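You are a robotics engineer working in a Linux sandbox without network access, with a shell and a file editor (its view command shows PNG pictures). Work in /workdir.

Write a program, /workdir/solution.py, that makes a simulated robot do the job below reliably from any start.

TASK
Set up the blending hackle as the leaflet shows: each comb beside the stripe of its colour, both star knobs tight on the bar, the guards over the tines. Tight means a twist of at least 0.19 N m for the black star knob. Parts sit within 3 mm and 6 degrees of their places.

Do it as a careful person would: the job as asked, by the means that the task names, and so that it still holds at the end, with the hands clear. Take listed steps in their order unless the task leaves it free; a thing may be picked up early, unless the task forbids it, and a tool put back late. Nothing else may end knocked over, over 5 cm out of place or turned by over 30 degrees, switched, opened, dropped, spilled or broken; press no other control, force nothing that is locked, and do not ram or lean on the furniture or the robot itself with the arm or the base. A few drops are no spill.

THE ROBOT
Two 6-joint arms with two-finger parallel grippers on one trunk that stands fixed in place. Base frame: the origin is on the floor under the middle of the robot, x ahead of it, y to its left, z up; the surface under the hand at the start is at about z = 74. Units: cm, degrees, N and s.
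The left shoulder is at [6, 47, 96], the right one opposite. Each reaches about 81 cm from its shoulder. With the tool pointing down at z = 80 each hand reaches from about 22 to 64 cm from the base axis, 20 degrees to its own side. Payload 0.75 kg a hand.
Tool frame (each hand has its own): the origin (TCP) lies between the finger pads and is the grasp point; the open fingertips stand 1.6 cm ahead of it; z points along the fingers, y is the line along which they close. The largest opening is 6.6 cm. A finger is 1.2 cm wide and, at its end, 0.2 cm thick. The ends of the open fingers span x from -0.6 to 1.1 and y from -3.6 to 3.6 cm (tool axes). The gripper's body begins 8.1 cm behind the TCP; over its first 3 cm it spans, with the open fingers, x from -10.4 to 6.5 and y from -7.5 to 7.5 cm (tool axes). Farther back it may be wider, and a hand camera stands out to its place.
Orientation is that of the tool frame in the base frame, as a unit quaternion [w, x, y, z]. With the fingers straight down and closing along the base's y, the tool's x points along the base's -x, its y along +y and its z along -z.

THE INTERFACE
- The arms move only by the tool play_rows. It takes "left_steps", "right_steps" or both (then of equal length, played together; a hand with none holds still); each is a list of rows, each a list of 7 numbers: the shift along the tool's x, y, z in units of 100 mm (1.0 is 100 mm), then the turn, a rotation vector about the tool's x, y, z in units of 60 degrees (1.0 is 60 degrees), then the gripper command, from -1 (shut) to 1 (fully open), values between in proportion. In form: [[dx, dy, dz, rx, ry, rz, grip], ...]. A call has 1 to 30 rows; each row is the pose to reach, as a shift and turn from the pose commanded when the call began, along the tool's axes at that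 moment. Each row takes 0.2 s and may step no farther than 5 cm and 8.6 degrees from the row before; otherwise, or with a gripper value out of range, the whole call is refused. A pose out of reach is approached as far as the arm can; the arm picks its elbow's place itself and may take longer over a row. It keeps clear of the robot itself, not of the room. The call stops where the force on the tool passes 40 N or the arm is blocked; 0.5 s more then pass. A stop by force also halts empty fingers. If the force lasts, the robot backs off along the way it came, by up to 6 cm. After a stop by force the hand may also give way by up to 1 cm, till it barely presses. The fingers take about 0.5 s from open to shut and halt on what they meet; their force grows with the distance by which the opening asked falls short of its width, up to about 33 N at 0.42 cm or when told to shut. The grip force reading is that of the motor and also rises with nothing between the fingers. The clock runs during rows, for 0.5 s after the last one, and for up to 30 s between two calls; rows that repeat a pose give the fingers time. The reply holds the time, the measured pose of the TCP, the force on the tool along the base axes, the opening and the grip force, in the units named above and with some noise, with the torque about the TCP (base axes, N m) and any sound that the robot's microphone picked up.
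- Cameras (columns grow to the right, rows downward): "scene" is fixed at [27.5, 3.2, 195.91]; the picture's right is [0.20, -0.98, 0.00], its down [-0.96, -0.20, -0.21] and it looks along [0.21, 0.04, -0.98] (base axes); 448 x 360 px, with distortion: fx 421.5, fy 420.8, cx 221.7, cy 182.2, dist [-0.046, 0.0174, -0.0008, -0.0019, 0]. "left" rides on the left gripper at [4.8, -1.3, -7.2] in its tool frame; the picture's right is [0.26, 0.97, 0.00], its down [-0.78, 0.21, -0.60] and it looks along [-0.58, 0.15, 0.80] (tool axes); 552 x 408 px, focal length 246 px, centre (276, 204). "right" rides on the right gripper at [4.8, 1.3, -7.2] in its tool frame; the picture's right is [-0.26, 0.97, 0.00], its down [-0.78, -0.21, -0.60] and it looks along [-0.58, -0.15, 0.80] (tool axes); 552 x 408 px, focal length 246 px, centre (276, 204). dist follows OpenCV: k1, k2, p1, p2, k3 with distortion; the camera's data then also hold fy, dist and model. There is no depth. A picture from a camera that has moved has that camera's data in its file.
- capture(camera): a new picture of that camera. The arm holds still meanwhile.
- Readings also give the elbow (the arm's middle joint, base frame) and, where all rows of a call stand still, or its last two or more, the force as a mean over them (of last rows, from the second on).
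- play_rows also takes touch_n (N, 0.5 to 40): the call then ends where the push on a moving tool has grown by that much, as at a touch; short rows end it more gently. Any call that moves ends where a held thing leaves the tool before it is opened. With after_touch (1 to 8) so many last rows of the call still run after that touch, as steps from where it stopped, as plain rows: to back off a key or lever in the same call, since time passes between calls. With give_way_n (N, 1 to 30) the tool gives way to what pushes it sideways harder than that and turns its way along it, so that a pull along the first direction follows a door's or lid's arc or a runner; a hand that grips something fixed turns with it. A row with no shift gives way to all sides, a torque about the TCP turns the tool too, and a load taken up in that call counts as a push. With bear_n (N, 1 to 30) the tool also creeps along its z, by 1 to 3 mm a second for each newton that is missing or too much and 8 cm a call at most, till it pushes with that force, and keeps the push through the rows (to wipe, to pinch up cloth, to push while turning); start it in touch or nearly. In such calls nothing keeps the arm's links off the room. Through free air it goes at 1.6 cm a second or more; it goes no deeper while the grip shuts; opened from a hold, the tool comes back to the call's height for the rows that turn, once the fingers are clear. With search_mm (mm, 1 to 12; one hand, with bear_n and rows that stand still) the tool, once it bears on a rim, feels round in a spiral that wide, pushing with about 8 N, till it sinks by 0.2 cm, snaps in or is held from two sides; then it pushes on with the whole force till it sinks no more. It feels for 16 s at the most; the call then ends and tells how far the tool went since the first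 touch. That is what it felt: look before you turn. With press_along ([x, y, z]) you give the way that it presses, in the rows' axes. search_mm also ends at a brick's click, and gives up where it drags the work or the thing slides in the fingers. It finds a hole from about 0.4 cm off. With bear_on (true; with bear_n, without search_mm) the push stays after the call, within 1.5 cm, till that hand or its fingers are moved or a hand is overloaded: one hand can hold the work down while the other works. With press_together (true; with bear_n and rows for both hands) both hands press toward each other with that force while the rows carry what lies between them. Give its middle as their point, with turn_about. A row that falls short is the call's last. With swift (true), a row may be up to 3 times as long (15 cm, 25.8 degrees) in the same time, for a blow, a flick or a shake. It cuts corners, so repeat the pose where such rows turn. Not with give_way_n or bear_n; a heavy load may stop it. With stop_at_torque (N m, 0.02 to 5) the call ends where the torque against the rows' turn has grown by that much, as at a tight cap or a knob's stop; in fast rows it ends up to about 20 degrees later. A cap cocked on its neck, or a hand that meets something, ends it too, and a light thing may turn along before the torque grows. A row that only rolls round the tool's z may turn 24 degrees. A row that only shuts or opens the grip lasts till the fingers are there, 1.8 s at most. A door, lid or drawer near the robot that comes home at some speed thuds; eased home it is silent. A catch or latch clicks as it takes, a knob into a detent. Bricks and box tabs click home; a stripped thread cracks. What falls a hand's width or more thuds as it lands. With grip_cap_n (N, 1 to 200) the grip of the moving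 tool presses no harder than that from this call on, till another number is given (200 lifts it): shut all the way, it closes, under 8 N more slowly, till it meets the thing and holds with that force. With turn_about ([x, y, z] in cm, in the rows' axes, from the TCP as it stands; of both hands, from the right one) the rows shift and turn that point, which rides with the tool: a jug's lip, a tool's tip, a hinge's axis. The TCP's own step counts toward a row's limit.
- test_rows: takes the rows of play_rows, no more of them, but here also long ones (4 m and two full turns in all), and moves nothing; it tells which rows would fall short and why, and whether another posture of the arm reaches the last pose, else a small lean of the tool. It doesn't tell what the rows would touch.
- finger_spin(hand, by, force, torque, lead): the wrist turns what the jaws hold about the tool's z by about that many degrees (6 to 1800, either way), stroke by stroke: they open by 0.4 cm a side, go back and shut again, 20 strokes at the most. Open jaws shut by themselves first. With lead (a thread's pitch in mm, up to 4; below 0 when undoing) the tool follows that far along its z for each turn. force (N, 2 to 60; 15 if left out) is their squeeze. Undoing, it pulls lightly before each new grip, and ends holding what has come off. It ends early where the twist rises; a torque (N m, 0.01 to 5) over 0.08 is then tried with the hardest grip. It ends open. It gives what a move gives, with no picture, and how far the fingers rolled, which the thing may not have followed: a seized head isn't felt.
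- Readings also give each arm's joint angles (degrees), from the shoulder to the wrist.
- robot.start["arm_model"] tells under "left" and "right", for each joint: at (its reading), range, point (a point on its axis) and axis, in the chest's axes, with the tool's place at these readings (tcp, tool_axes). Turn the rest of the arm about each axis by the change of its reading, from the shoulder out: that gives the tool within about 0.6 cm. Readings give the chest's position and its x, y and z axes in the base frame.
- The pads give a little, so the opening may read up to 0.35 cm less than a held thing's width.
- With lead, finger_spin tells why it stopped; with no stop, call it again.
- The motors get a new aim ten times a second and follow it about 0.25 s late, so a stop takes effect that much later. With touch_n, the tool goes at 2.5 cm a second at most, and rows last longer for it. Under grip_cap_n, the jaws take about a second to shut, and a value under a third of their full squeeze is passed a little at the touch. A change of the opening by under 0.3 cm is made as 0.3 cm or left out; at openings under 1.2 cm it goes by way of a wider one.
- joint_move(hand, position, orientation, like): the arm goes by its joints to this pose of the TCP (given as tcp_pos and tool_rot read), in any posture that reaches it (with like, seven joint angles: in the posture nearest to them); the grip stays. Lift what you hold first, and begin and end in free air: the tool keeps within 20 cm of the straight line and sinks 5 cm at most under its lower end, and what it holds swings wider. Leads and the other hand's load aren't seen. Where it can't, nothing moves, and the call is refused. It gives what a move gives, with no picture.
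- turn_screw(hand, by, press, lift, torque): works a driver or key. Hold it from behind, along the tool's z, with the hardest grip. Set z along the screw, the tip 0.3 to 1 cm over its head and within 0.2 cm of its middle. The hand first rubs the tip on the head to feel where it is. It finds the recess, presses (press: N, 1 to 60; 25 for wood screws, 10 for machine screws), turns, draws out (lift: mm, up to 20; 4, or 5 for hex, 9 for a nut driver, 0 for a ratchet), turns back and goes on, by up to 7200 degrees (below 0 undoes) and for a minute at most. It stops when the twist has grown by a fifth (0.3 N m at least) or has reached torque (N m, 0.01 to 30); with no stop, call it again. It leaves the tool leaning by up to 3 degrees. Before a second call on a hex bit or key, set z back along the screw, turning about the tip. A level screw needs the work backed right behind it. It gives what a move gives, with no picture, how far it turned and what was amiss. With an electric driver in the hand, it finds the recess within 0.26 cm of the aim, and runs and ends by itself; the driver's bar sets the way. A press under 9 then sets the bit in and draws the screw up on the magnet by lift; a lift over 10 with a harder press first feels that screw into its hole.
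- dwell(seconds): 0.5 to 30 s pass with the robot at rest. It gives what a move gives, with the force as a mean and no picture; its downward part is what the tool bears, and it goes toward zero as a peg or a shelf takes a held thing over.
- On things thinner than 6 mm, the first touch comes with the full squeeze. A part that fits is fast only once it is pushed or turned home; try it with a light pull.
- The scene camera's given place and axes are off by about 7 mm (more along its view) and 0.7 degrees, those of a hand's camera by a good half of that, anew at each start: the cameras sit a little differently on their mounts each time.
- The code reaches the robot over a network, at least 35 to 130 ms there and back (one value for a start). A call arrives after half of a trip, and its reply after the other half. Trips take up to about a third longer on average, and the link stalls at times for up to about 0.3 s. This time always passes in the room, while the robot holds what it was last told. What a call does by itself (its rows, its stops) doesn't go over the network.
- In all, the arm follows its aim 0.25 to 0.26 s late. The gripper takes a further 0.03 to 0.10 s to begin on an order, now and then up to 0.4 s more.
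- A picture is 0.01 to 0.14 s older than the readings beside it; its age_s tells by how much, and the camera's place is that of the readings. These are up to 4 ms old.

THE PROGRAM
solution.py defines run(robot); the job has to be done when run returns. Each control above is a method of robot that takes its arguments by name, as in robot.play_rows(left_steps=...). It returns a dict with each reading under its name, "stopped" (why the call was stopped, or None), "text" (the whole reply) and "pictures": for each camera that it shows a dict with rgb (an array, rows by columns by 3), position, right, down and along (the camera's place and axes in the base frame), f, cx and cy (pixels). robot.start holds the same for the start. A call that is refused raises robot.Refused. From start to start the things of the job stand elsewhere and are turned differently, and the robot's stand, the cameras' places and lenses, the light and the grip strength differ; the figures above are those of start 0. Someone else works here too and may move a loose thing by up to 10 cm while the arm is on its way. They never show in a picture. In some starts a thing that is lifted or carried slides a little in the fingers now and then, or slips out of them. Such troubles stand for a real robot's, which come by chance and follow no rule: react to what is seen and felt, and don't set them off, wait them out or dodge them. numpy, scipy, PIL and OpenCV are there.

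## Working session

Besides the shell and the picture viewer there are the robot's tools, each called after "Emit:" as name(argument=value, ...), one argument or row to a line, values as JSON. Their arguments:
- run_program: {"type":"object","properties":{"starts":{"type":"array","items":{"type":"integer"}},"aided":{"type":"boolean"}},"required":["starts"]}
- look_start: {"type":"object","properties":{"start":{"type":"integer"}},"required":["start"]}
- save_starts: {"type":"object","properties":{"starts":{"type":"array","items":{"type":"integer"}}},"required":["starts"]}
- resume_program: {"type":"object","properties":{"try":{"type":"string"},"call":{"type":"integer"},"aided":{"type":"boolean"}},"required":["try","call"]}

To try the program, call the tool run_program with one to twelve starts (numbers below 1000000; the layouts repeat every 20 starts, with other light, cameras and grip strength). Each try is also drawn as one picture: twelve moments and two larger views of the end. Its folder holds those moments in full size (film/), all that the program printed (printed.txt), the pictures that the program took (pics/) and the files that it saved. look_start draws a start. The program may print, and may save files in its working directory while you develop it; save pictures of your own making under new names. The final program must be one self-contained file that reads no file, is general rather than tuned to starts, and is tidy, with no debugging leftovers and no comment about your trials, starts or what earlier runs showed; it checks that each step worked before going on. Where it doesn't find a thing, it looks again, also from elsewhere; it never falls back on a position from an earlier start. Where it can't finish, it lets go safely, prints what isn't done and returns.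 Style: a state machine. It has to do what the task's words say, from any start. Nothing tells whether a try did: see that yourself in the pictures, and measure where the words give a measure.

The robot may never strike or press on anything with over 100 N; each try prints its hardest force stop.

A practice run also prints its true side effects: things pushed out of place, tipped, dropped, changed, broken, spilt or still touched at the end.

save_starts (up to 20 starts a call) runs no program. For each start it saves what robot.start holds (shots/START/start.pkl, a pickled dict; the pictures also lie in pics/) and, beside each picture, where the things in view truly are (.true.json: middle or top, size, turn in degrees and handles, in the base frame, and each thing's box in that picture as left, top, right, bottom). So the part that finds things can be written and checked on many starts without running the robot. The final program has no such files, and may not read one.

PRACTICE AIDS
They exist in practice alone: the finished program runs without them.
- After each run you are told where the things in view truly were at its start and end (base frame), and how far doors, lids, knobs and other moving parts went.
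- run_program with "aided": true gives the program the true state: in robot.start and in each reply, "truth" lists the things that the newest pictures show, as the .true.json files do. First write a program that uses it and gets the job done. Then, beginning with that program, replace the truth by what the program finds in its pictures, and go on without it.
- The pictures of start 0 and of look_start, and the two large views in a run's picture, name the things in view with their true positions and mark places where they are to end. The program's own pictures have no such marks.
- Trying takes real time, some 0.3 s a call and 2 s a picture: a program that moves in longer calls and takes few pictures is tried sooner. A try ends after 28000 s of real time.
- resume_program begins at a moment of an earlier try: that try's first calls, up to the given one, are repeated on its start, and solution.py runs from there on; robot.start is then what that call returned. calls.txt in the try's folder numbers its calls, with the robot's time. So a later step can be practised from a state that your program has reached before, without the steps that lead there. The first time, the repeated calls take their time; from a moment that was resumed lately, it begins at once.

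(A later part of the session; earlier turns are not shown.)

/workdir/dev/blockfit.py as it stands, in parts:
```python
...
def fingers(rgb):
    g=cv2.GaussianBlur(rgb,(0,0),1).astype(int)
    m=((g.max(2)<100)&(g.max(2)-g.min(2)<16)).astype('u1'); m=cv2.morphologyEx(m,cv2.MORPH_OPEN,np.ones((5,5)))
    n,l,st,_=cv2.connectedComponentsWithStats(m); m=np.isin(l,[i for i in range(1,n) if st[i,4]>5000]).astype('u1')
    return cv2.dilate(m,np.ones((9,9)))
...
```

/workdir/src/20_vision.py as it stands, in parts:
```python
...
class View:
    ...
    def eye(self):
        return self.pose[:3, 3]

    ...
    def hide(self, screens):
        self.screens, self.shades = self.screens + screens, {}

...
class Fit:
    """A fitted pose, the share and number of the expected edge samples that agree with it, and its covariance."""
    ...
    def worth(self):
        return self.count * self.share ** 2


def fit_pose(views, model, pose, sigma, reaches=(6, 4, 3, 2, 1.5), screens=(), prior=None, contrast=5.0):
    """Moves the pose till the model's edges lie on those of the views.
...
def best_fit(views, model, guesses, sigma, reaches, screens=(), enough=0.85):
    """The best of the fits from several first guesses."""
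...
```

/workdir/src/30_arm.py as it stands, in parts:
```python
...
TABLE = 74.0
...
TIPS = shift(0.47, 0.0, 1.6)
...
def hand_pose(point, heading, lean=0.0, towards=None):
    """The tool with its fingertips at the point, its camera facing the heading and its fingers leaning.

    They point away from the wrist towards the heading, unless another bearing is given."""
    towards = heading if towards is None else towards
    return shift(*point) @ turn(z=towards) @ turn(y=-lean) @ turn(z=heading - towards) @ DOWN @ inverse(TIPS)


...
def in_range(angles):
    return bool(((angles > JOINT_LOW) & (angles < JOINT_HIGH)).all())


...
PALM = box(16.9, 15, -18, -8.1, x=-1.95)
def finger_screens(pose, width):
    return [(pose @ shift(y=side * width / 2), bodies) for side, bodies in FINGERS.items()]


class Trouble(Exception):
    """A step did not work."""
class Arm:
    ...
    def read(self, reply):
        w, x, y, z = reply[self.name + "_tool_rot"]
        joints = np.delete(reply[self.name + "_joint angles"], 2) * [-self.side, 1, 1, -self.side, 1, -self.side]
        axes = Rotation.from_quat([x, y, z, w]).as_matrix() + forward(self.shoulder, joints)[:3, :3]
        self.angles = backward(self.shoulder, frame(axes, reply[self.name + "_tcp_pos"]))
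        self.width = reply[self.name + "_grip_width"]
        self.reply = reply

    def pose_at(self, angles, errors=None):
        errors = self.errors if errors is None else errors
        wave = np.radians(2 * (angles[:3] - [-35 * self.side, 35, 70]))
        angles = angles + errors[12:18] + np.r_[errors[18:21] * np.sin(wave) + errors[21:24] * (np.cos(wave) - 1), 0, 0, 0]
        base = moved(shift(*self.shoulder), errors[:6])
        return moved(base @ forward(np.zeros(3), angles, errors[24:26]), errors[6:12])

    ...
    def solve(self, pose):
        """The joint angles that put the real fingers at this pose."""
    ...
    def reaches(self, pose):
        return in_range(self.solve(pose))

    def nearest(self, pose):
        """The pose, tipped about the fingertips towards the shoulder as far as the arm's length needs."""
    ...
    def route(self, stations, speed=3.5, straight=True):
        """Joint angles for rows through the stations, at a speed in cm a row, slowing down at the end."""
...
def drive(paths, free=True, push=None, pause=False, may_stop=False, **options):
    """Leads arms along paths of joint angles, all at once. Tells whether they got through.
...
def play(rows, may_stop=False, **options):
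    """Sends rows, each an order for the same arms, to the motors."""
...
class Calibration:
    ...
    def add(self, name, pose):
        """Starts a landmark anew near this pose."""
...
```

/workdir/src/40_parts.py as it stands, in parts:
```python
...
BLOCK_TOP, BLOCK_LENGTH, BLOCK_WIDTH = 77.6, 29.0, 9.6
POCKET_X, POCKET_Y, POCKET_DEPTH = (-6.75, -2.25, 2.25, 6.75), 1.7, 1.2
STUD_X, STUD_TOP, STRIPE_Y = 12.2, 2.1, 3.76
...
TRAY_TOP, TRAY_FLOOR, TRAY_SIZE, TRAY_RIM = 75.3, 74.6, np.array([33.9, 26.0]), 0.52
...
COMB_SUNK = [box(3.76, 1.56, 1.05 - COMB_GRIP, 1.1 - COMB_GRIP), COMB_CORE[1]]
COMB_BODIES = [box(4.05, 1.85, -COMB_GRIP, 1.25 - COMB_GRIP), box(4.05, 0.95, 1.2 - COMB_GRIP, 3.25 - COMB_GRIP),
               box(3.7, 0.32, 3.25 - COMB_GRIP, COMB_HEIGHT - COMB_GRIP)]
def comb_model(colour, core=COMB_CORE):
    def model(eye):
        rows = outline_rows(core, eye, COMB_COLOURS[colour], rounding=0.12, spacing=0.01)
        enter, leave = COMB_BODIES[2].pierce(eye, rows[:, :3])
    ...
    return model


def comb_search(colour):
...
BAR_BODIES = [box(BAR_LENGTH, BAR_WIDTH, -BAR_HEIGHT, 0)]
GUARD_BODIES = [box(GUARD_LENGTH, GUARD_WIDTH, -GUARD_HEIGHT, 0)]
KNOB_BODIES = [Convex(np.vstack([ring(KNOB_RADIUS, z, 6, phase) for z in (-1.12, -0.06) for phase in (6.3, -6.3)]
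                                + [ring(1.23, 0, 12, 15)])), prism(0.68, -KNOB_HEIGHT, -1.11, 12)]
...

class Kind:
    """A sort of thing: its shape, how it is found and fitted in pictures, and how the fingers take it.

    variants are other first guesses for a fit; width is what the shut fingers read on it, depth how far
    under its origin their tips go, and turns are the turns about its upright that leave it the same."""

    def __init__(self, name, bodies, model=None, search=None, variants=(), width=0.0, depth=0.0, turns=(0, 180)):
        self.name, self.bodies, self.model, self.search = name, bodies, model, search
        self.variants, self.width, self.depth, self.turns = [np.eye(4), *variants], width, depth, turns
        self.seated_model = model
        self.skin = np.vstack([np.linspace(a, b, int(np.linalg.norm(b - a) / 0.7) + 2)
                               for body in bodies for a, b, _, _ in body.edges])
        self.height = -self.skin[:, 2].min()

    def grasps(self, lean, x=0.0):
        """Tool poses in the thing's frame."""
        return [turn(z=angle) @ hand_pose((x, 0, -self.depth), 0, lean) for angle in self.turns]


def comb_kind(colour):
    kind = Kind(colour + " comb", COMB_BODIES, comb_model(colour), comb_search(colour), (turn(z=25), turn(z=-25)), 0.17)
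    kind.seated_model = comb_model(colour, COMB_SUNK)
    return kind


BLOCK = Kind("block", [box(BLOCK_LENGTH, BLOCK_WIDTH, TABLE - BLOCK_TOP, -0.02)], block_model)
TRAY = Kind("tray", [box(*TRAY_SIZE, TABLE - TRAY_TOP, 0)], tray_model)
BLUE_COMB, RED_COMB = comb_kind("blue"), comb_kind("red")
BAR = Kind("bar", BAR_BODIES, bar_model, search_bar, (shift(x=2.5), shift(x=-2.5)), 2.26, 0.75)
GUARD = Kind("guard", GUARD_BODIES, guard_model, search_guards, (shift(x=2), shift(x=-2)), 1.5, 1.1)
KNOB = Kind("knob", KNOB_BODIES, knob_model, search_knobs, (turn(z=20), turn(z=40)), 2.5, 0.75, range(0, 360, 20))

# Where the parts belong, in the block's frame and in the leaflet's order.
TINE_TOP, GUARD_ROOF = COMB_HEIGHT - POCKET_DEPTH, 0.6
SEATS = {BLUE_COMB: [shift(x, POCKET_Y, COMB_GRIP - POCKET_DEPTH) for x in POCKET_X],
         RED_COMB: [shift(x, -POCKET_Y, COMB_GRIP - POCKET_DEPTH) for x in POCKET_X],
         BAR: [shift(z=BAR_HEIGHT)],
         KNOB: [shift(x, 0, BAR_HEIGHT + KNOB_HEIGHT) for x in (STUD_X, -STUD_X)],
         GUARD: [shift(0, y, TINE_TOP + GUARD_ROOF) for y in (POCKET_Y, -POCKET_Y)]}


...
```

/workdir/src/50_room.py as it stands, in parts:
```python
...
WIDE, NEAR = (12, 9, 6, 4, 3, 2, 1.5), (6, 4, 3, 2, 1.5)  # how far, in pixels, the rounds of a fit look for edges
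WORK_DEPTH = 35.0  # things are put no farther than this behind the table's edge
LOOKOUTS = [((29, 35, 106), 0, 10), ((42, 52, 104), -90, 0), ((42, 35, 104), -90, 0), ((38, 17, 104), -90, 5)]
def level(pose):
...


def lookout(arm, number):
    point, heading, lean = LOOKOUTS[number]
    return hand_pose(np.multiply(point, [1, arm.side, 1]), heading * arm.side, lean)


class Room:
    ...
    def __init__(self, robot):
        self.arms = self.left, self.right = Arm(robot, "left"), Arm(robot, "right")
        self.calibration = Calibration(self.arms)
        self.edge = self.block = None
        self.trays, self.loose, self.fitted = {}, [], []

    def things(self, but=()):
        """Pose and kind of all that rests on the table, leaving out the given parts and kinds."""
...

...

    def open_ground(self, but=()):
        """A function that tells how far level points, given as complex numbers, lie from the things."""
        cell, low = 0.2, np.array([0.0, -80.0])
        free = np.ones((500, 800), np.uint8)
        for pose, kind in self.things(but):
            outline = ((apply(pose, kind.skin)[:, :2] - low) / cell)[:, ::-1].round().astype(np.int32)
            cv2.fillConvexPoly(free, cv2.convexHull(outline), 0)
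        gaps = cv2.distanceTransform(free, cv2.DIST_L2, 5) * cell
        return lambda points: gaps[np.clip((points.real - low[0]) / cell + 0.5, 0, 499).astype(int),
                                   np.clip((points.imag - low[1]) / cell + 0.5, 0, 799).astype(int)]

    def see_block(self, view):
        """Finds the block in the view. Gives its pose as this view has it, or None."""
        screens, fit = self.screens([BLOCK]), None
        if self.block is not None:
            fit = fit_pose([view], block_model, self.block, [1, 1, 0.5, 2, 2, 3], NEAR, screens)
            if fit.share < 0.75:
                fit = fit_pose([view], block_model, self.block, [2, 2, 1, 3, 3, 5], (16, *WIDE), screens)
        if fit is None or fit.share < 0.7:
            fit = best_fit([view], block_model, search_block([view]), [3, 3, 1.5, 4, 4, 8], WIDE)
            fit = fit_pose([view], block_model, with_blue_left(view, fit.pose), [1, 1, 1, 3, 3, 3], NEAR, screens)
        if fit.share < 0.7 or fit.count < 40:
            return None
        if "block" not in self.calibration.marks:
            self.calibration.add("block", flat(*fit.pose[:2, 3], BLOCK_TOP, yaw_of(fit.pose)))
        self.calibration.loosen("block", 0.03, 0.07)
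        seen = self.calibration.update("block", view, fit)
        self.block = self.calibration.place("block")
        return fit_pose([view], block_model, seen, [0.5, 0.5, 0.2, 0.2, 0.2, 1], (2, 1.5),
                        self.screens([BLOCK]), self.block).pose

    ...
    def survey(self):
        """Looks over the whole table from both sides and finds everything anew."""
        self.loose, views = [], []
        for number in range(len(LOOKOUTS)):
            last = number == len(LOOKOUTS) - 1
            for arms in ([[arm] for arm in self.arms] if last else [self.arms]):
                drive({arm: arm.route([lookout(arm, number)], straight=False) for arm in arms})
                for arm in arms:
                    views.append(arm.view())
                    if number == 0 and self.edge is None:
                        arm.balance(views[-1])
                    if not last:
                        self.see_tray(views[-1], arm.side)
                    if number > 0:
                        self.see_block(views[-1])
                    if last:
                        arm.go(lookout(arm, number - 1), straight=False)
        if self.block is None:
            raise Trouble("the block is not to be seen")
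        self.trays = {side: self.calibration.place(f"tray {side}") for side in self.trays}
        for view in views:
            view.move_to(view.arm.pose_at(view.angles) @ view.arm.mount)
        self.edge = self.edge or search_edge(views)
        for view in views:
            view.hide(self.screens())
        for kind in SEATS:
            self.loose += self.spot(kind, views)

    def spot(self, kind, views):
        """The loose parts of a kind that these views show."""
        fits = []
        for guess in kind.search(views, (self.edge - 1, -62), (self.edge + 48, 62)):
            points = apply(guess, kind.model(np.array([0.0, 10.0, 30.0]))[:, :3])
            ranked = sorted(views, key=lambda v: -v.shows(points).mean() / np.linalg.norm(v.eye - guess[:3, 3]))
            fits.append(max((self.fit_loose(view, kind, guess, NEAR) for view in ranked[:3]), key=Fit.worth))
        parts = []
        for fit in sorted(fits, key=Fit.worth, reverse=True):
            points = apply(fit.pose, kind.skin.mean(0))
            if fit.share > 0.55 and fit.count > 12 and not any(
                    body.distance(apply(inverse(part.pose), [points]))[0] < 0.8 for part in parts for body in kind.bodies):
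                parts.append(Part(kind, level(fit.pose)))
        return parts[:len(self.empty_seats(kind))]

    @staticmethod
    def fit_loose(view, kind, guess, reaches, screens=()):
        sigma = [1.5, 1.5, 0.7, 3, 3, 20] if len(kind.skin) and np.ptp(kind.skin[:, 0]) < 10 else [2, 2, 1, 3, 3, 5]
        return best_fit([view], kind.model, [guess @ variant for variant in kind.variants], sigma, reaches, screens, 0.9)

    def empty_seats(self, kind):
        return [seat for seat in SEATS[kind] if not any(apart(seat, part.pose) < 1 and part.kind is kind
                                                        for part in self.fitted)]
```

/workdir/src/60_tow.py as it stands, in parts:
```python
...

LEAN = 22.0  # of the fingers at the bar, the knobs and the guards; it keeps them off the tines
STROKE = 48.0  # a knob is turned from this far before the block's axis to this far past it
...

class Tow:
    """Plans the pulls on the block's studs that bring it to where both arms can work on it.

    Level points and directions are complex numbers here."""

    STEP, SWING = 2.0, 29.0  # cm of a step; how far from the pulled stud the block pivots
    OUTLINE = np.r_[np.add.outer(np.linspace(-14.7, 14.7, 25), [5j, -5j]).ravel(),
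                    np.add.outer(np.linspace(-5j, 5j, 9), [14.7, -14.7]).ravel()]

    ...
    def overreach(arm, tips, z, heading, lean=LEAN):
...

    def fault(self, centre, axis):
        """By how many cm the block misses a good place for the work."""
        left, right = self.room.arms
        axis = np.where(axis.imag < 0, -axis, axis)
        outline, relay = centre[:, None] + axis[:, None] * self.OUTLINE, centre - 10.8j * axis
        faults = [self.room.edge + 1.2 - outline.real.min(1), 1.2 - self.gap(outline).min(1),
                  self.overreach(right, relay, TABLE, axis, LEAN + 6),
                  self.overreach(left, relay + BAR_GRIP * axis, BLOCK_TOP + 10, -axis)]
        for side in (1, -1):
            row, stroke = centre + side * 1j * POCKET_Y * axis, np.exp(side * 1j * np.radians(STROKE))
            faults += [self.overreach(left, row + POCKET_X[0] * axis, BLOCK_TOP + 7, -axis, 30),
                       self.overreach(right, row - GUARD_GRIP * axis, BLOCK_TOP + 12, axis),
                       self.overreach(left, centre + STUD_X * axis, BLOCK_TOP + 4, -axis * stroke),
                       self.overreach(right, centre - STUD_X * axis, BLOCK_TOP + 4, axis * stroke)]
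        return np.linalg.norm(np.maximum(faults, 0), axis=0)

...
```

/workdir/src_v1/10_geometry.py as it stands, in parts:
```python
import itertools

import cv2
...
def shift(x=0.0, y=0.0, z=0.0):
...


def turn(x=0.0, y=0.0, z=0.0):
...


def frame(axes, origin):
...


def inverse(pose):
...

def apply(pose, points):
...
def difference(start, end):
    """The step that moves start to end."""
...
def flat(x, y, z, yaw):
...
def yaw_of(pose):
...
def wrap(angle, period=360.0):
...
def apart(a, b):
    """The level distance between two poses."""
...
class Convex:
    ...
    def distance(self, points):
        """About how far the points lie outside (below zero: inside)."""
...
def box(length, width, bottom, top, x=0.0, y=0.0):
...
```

View /workdir/tmp/a.png

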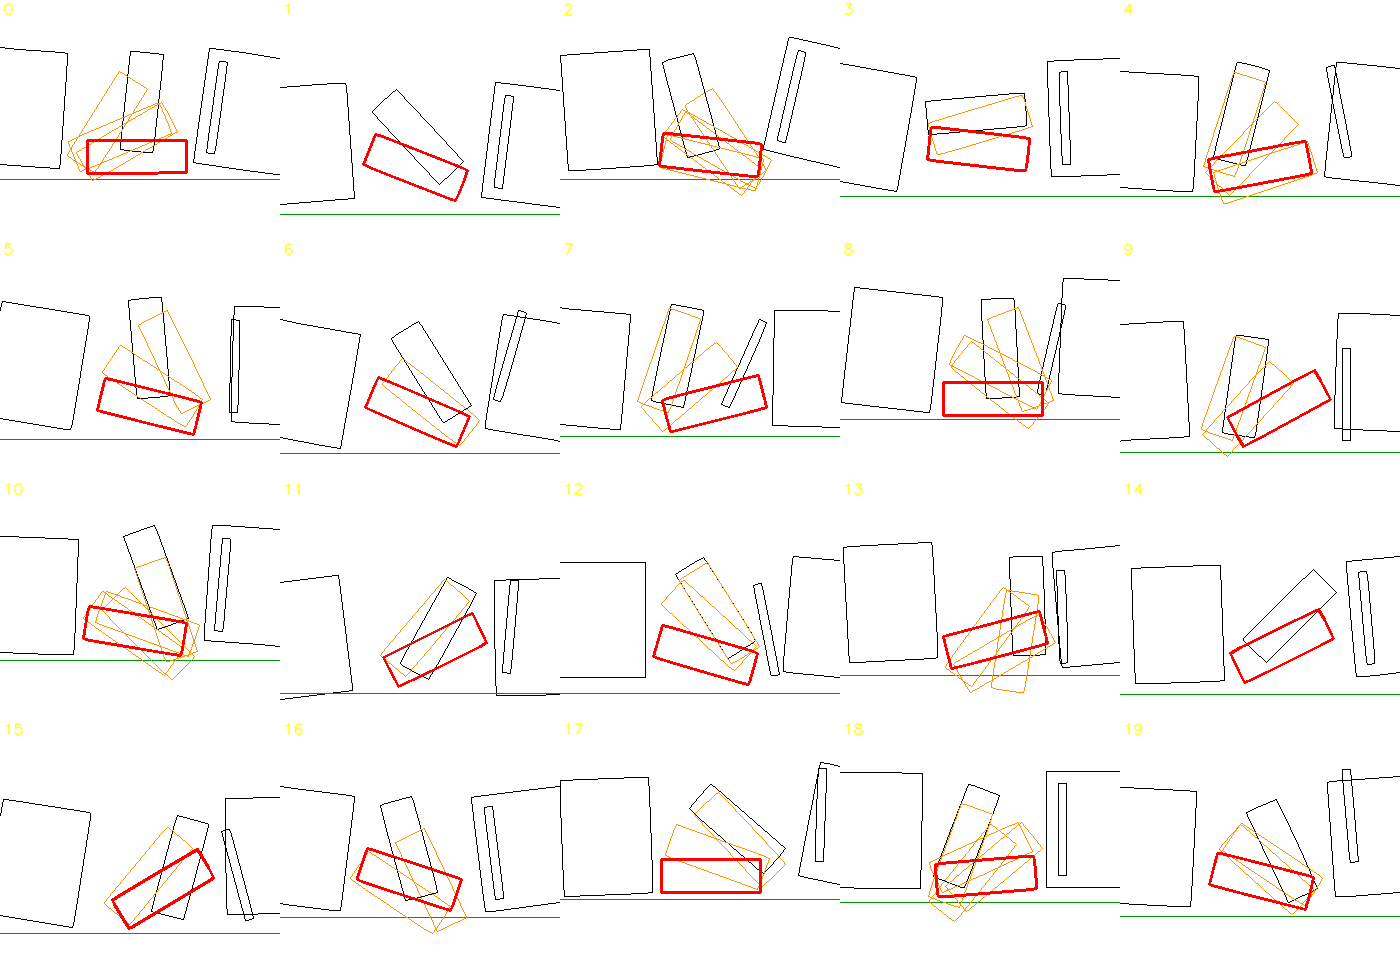

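```bash
cd /workdir && python - <<'EOF'
import re
def sub(path, a, b, count=1):
    s = open(path).read(); assert a in s, (path, a); open(path, 'w').write(s.replace(a, b, count))

sub('src/10_geometry.py', "import itertools\n", "import enum\nimport itertools\n")

# ---- parts: kinds
s = open('src/40_parts.py').read()
i, j = s.index('class Kind:'), s.index('# Where the parts belong')
s = s[:i] + '''class Kind:
    """A sort of thing: its shape, how it is found and fitted in pictures, and how the fingers take it.

    variants are other first guesses for a fit; width is what the shut fingers read on it, depth how far
    under its origin their tips go, play how much it shifts in them as they shut, and turns are the turns
    about its upright that leave it the same."""

    def __init__(self, name, bodies, model, search=None, variants=(), width=0.0, depth=0.0, play=(), turns=(0, 180)):
        self.name, self.bodies, self.model, self.search = name, bodies, model, search
        self.variants, self.width, self.depth, self.play, self.turns = [np.eye(4), *variants], width, depth, play, turns
        self.seated_model = model
        self.skin = np.vstack([np.linspace(a, b, int(np.linalg.norm(b - a) / 0.7) + 2)
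                               for body in bodies for a, b, _, _ in body.edges])
        self.size, self.height = np.ptp(self.skin, axis=0), -self.skin[:, 2].min()
        self.opening = width + 1.4

    def grasps(self, lean, x=0.0):
        """Tool poses in the thing's frame."""
        return [turn(z=angle) @ hand_pose((x, 0, -self.depth), 0, lean) for angle in self.turns]

    def fit(self, views, guess, reaches, screens=()):
        """Fits a loose thing of this kind near the guess."""
        sigma = [1.5, 1.5, 0.7, 3, 3, min(20, 120 / self.size[0])]
        return best_fit(views, self.model, [guess @ variant for variant in self.variants], sigma, reaches, screens, 0.9)


def comb_kind(colour):
    kind = Kind(colour + " comb", COMB_BODIES, comb_model(colour), comb_search(colour), (turn(z=25), turn(z=-25)),
                0.17, 0.0, (0.15, 0.1, 0.2, 3, 5, 3))
    kind.seated_model = comb_model(colour, COMB_SUNK)
    return kind


BLOCK = Kind("block", [box(BLOCK_LENGTH, BLOCK_WIDTH, TABLE - BLOCK_TOP, -0.02)], block_model)
TRAY = Kind("tray", [box(*TRAY_SIZE, TABLE - TRAY_TOP, 0)], tray_model)
BLUE_COMB, RED_COMB = comb_kind("blue"), comb_kind("red")
BAR = Kind("bar", BAR_BODIES, bar_model, search_bar, (shift(x=2.5), shift(x=-2.5)), 2.26, 0.75, (0.3, 0.5, 0.5, 2, 3, 3))
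GUARD = Kind("guard", GUARD_BODIES, guard_model, search_guards, (shift(x=2), shift(x=-2)), 1.5, 1.1,
             (0.3, 0.3, 0.3, 2, 3, 3))
KNOB = Kind("knob", KNOB_BODIES, knob_model, search_knobs, (turn(z=20), turn(z=40)), 2.5, 0.75,
            (0.3, 0.3, 0.15, 3, 3, 15), range(0, 360, 20))

''' + s[j:]
open('src/40_parts.py', 'w').write(s)

# ---- room
s = open('src/50_room.py').read()
i, j = s.index('    def open_ground'), s.index('    def see_block')
s = s[:i] + '''    def open_ground(self, but=(), ground=TABLE, bounded=False):
        """A function that tells how far level points, given as complex numbers, lie inside the free ground.

        That is the table's top or the trays' floors. Unless bounded, the table has no ends."""
        cell, low = 0.2, np.array([0.0, -80.0])
        free = np.full((500, 800), ground == TABLE and not bounded, np.uint8)

        def paint(pose, points, value):
            outline = ((apply(pose, points)[:, :2] - low) / cell)[:, ::-1].round().astype(np.int32)
            cv2.fillConvexPoly(free, cv2.convexHull(outline), value)

        if ground == TABLE:
            paint(shift(self.edge + WORK_DEPTH / 2), box(WORK_DEPTH, 100, 0, 1).corners, 1)
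        else:
            for tray in self.trays.values():
                paint(tray, box(*TRAY_SIZE - 2 * TRAY_RIM, 0, 1).corners, 1)
        for pose, kind in self.things(but if ground == TABLE else [TRAY, *but]):
            paint(pose, kind.skin, 0)
        gaps = cv2.distanceTransform(free, cv2.DIST_L2, 5) * cell
        return lambda points: gaps[np.clip((points.real - low[0]) / cell + 0.5, 0, 499).astype(int),
                                   np.clip((points.imag - low[1]) / cell + 0.5, 0, 799).astype(int)]

    def free_spots(self, kind, wish, but=()):
        """Poses in which a part can stand free on the table or in a tray; the best and nearest to the wish first."""
        steps, half = np.arange(-20.0, 21.0), (kind.size[0] - kind.size[1]) / 2
        centres = complex(*wish[:2, 3]) + np.add.outer(steps, 1j * steps).ravel()
        spots = []
        for ground in (TABLE, TRAY_FLOOR):
            gap = self.open_ground(but, ground, bounded=True)
            for yaw in (0, 8, -8, 16, -16):
                spine = np.linspace(-half, half, 2 + int(2 * half)) * np.exp(1j * np.radians(yaw_of(wish) + yaw))
                room = gap(centres[:, None] + spine).min(1) - kind.size[1] / 2
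                cost = np.abs(centres - complex(*wish[:2, 3])) + 0.15 * abs(yaw) + 6 * np.maximum(2.5 - room, 0)
                spots += [(cost[k], flat(centres[k].real, centres[k].imag, ground + kind.height, yaw_of(wish) + yaw))
                          for k in np.argsort(cost + 1e3 * (room < 0.5))[:60] if room[k] >= 0.5]
        return [pose for _, pose in sorted(spots, key=lambda spot: spot[0])]

''' + s[j:]
i, j = s.index('    @staticmethod\n    def fit_loose'), s.index('    def empty_seats')
s = s[:i] + s[j:]
s = s.replace("self.fit_loose(view, kind, guess, NEAR)", "kind.fit([view], guess, NEAR)")
s = s.replace('''def lookout(arm, number):
    point, heading, lean = LOOKOUTS[number]
    return hand_pose(np.multiply(point, [1, arm.side, 1]), heading * arm.side, lean)
''', '''def lookout(arm, number, survey=0):
    """Where a hand looks from; each further survey does so from somewhere else."""
    point, heading, lean = LOOKOUTS[number]
    swing = np.sin(2.0 * survey)
    point = np.add(point, [4 * swing, 3 * np.sin(3.7 * survey), -3 * abs(swing)])
    return hand_pose(point * [1, arm.side, 1], (heading + 12 * swing) * arm.side, lean)
''')
s = s.replace("lookout(arm, number)], straight", "lookout(arm, number, self.surveys)], straight")
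s = s.replace("        self.edge = self.block = None\n", "        self.edge = self.block = None\n        self.surveys = 0\n")
s = s.replace("        if self.block is None:\n            raise Trouble(\"the block is not to be seen\")", "        self.surveys += 1\n        if self.block is None:\n            raise Trouble(\"the block is not to be seen\")")
open('src/50_room.py', 'w').write(s)

# ---- tow
s = open('src/60_tow.py').read()
i, j = s.index('LEAN = 22.0'), s.index('class Tow')
s = s[:i] + '''SAFE = 87.8  # a hand and what it holds clear everything above this height
LEAN, BAR_LEAN = 12.0, 22.0  # of the fingers; leaning away from the tines keeps them off these
STROKE = 38.0  # a knob is turned from this far before the block's axis to this far past it
BAR_GRIP, GUARD_GRIP = 10.6, 5.5  # how far from their middles these are held
RELAY = 10.8  # how far behind the block's middle the hands pass things to each other


''' + s[j:]
i, j = s.index('        outline, relay ='), s.index('        return np.linalg.norm(np.maximum(faults')
s = s[:i] + '''        outline, relay = centre[:, None] + axis[:, None] * self.OUTLINE, centre - 1j * RELAY * axis
        faults = [self.room.edge + 1.2 - outline.real.min(1), 1.2 - self.gap(outline).min(1),
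                  self.overreach(right, relay, TABLE, axis, 28),
                  self.overreach(left, relay + BAR_GRIP * axis, SAFE, -axis, BAR_LEAN),
                  self.overreach(right, relay - BAR_GRIP * axis, SAFE, axis, BAR_LEAN)]
        for side in (1, -1):
            row, stroke = centre + side * 1j * POCKET_Y * axis, np.exp(side * 1j * np.radians(STROKE))
            faults += [self.overreach(left, row + POCKET_X[0] * axis, BLOCK_TOP + 7, -axis, 30),
                       self.overreach(right, row - GUARD_GRIP * axis, SAFE + 1.5, axis),
                       self.overreach(left, centre + STUD_X * axis, BLOCK_TOP + 4, -axis * stroke),
                       self.overreach(right, centre - STUD_X * axis, BLOCK_TOP + 4, axis * stroke)]
''' + s[j:]
open('src/60_tow.py', 'w').write(s)
EOF
cat > src/70_hands.py <<'EOF'


# ------------------------------------------------------------------ handling the parts

RETREAT = 4.5  # a hand looks at a part from this far before its grasp
CLOSE = (20, 14, *WIDE[1:])  # the reaches of a fit from that near


def spiral(radius):
    """Level shifts that wind outward to the radius and come back to the middle."""
    angles = np.linspace(0, 6 * np.pi, 25)
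    return [shift(*radius * angle / angles[-1] * np.array([np.cos(angle), np.sin(angle)])) for angle in angles] + [shift()]


class Hands(Room):
    """Moves the hands among the things; takes parts, carries them, fits them and sets them down."""

    def holders(self):
        return [arm for arm in self.arms if arm.part]

    @staticmethod
    def lowest(arm, pose):
        """The height of the lowest point of the hand at this pose, with what it holds."""
        shapes = [*finger_screens(pose, arm.opening), (pose, [PALM])]
        if arm.part:
            shapes.append((pose @ arm.hold, arm.part.kind.bodies))
        return min(apply(place, body.corners)[:, 2].min() for place, bodies in shapes for body in bodies)

    def raised(self, arm, pose):
        for _ in range(2):
            pose = arm.nearest(shift(z=max(0, SAFE - self.lowest(arm, pose))) @ pose)
        return pose

    def travel(self, goals):
        """Leads the hands to their goals, high over all things. Two hands with one part go straight."""
        paths = {}
        for arm, goal in goals.items():
            ends = [arm.solve(self.raised(arm, pose)) for pose in (arm.pose, goal)]
            way = np.linspace(*ends, 2 if len(self.holders()) == 2 else 8)
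            paths[arm] = arm.route([*(self.raised(arm, arm.pose_at(angles)) for angles in way), goal],
                                   2.5 if arm.part else 3.5)
        drive(paths)

    @staticmethod
    def rise(arms, height):
        drive({arm: arm.route([arm.nearest(shift(z=height) @ arm.pose)], 1.2) for arm in arms})

    def park(self, *arms):
        away = [arm for arm in arms if apart(arm.pose, lookout(arm, 0)) > 2]
        if away:
            self.travel({arm: lookout(arm, 0) for arm in away})

    def make_way(self, arm):
        self.park(*(other for other in self.arms if other is not arm))

    @staticmethod
    def clearance(pose, opening, obstacles):
        return min(body.distance(apply(inverse(place), obstacles)).min()
                   for place, bodies in [*finger_screens(pose, opening), (pose, [PALM])] for body in bodies)

    def easiest(self, arm, poses, opening, but=(), tipping=20.0):
        """The number of the tool pose that suits best, or None. The hand may be tipped so far to reach it."""
        obstacles, costs = self.obstacles(but), []
        for wanted in poses:
            pose = arm.nearest(wanted)
            angles, tipped = arm.solve(pose), np.linalg.norm(difference(wanted, pose)[3:])
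            cost = np.inf
            if in_range(angles) and tipped <= tipping and abs(angles[5]) < 150:
                gap = min(self.clearance(shift(z=z) @ pose, opening, obstacles) for z in (0, 1.5, 3))
                cost = tipped / 8 + abs(angles[5]) / 90 + 6 * max(0.7 - gap, 0)
            costs.append(cost)
        return int(np.argmin(costs)) if min(costs) < 12 else None

    def grasp_for(self, arm, part, grasps):
        best = self.easiest(arm, [part.pose @ grasp for grasp in grasps], part.kind.opening, [part])
        return None if best is None else grasps[best]

    def sight(self, arm, part):
        """The pose of a loose part as the hand before it sees it."""
        view, kind = arm.view(), part.kind
        screens = self.screens([part])
        fit = kind.fit([view], part.pose, CLOSE, screens)
        if fit.share < 0.7:
            view.hide(screens)
            guesses = kind.search([view], part.pose[:2, 3] - 8, part.pose[:2, 3] + 8)[:3]
            fit = max([fit, *(kind.fit([view], guess, WIDE) for guess in guesses)], key=Fit.worth)
        if fit.share < 0.55 or fit.count < 15:
            raise Trouble(f"the {kind.name} is not where it was")
        return fit.pose

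    def take(self, part, choices):
        """Takes a loose part; choices tells for each hand that is to hold it the grasps to choose from."""
        kind = part.kind
        for _ in range(3):
            grasps = {arm: self.grasp_for(arm, part, options) for arm, options in choices.items()}
            if any(grasp is None for grasp in grasps.values()):
                raise Trouble(f"the fingers can't get at the {kind.name}")
            for arm in choices:
                arm.opening = max(kind.opening, 4.0)
            self.travel({arm: arm.nearest(part.pose @ grasp @ shift(z=-RETREAT)) for arm, grasp in grasps.items()})
            seen = {arm: self.sight(arm, part) for arm in choices}
            expected, part.pose = part.pose, next(iter(seen.values()))
            if apart(expected, part.pose) < 1.5 and abs(wrap(yaw_of(expected) - yaw_of(part.pose), kind.turns[1])) < 20:
                break
        paths = {}
        for arm, grasp in grasps.items():
            same = seen[arm] @ turn(z=wrap(yaw_of(expected) - yaw_of(seen[arm]), kind.turns[1])
                                    - wrap(yaw_of(expected) - yaw_of(seen[arm])))
            goal = level(seen[arm]) @ grasp
            arm.opening = kind.opening
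            paths[arm] = arm.route([arm.nearest(shift(z=z) @ goal) for z in (3, 0)], 1.2)
        drive(paths, pause=True)
        self.grip(choices, 0)
        if any(abs(arm.width - kind.width) > 0.35 for arm in choices):
            raise Trouble(f"the fingers did not get the {kind.name}")
        self.loose.remove(part)
        for arm in choices:
            arm.part, arm.hold = part, inverse(arm.pose) @ seen[arm]
            arm.taken = arm.hold
        self.rise(choices, 3)
        for arm in choices:
            self.see_held(arm, arm.view())

    @staticmethod
    def grip(arms, opening):
        for arm in arms:
            arm.opening = opening
        play([{arm: arm.aim for arm in arms}] * 2)

    def see_held(self, arm, view):
        """Measures how the part lies in the fingers."""
        kind, screens = arm.part.kind, self.screens([arm.part])
        fit = fit_pose([view], kind.model, arm.pose @ arm.hold, kind.play, WIDE, screens, arm.pose @ arm.taken)
        if fit.share < 0.7:
            slides = [TIPS @ shift(z=z) @ turn(y=angle) @ inverse(TIPS) for z in (0, 0.6) for angle in (0, 8, -8, 18, -18)]
            slid = best_fit([view], kind.model, [arm.pose @ slide @ arm.hold for slide in slides],
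                            np.multiply(kind.play, [4, 1, 4, 1, 3, 1]), WIDE, screens)
            if slid.worth() > 1.3 * fit.worth():
                fit, arm.taken = slid, inverse(arm.pose) @ slid.pose
        if fit.share < 0.45 or abs(arm.width - kind.width) > 0.35:
            raise Trouble(f"the {kind.name} is not seen in the fingers")
        arm.hold = inverse(arm.pose) @ fit.pose

    def let_go(self):
        """Opens the hands that hold a part, lifts them off it and gives the part, which counts as loose."""
        arms = self.holders()
        part = arms[0].part
        part.pose = arms[0].pose @ arms[0].hold
        self.grip(arms, part.kind.opening)
        self.loose.append(part)
        for arm in arms:
            arm.part = None
        self.rise(arms, 3.5)
        return part

    def put_down(self, wish):
        """Stands the held part on free ground near the wish."""
        arms = self.holders()
        arm, kind = arms[0], arms[0].part.kind
        for spot in self.free_spots(kind, wish):
            ways = [spot @ turn(z=angle) for angle in kind.turns]
            best = self.easiest(arm, [way @ inverse(arm.hold) for way in ways], kind.opening, tipping=1)
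            if best is not None and all(each.reaches(ways[best] @ inverse(each.hold)) for each in arms):
                break
        else:
            raise Trouble(f"there is no room for the {kind.name}")
        self.travel({each: each.nearest(shift(z=1.5) @ ways[best] @ inverse(each.hold)) for each in arms})
        for each in arms:
            self.see_held(each, each.view())
        drive({each: each.route([shift(z=-0.15) @ ways[best] @ inverse(each.hold)], 0.6) for each in arms}, free=False)
        self.let_go()

    def see_seat(self, arm, view, seat):
        block = self.see_block(view)
        if block is None:
            raise Trouble("the block is not where it was")
        return block @ seat

    def aim(self, seat, held=True):
        """Looks with each holding hand. Gives its pose with the part seated, and how far off that it is now."""
        goals, misses = {}, []
        for arm in self.holders():
            view = arm.view()
            if held:
                self.see_held(arm, view)
            place = self.see_seat(arm, view, seat)
            goals[arm] = place @ inverse(arm.hold)
            foot = np.r_[apply(inverse(arm.hold), TIPS[:3, 3])[:2], -arm.part.kind.height]
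            misses.append(apply(arm.pose @ arm.hold, foot) - apply(place, foot))
        return goals, np.array(misses)

    def lower(self, seat, rim, rest=0.0, near=0.12):
        """Lowers the held part into its seat, from over the rim that it has to pass, to where it comes to rest.

        It is first brought this near to the seat's upright."""
        def move(shifts, speed, **options):
            drive({arm: arm.route([arm.nearest(step @ goal) for step in shifts], speed) for arm, goal in goals.items()},
                  **options)

        self.travel({arm: self.raised(arm, self.block @ seat @ inverse(arm.hold)) for arm in self.holders()})
        goals, misses = self.aim(seat)
        move([shift(z=max(misses[:, 2].min() - 1, rim + 1)), shift(z=rim + 1)], 1.5)
        for attempt in range(4):
            for _ in range(5):
                goals, misses = self.aim(seat)
                if np.linalg.norm(misses[:, :2], axis=1).max() < near and np.abs(misses[:, 2] - rim - 0.3).max() < 0.25:
                    break
                move([shift(z=rim + 0.3)], 0.5)
            search = [step @ shift(z=rim - 0.3) for step in spiral(0.15 + 0.1 * attempt)] if attempt else []
            move([shift(z=rim + 0.2), *search, shift(z=rest - 0.2)], 0.4, free=False)
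            goals, misses = self.aim(seat, held=False)
            if misses[:, 2].max() < (rim + rest) / 2:
                return
            move([shift(z=rim + 0.7)], 0.6)
        raise Trouble(f"the {self.holders()[0].part.kind.name} does not go into its place")
EOF
```

```text
(no output)
```

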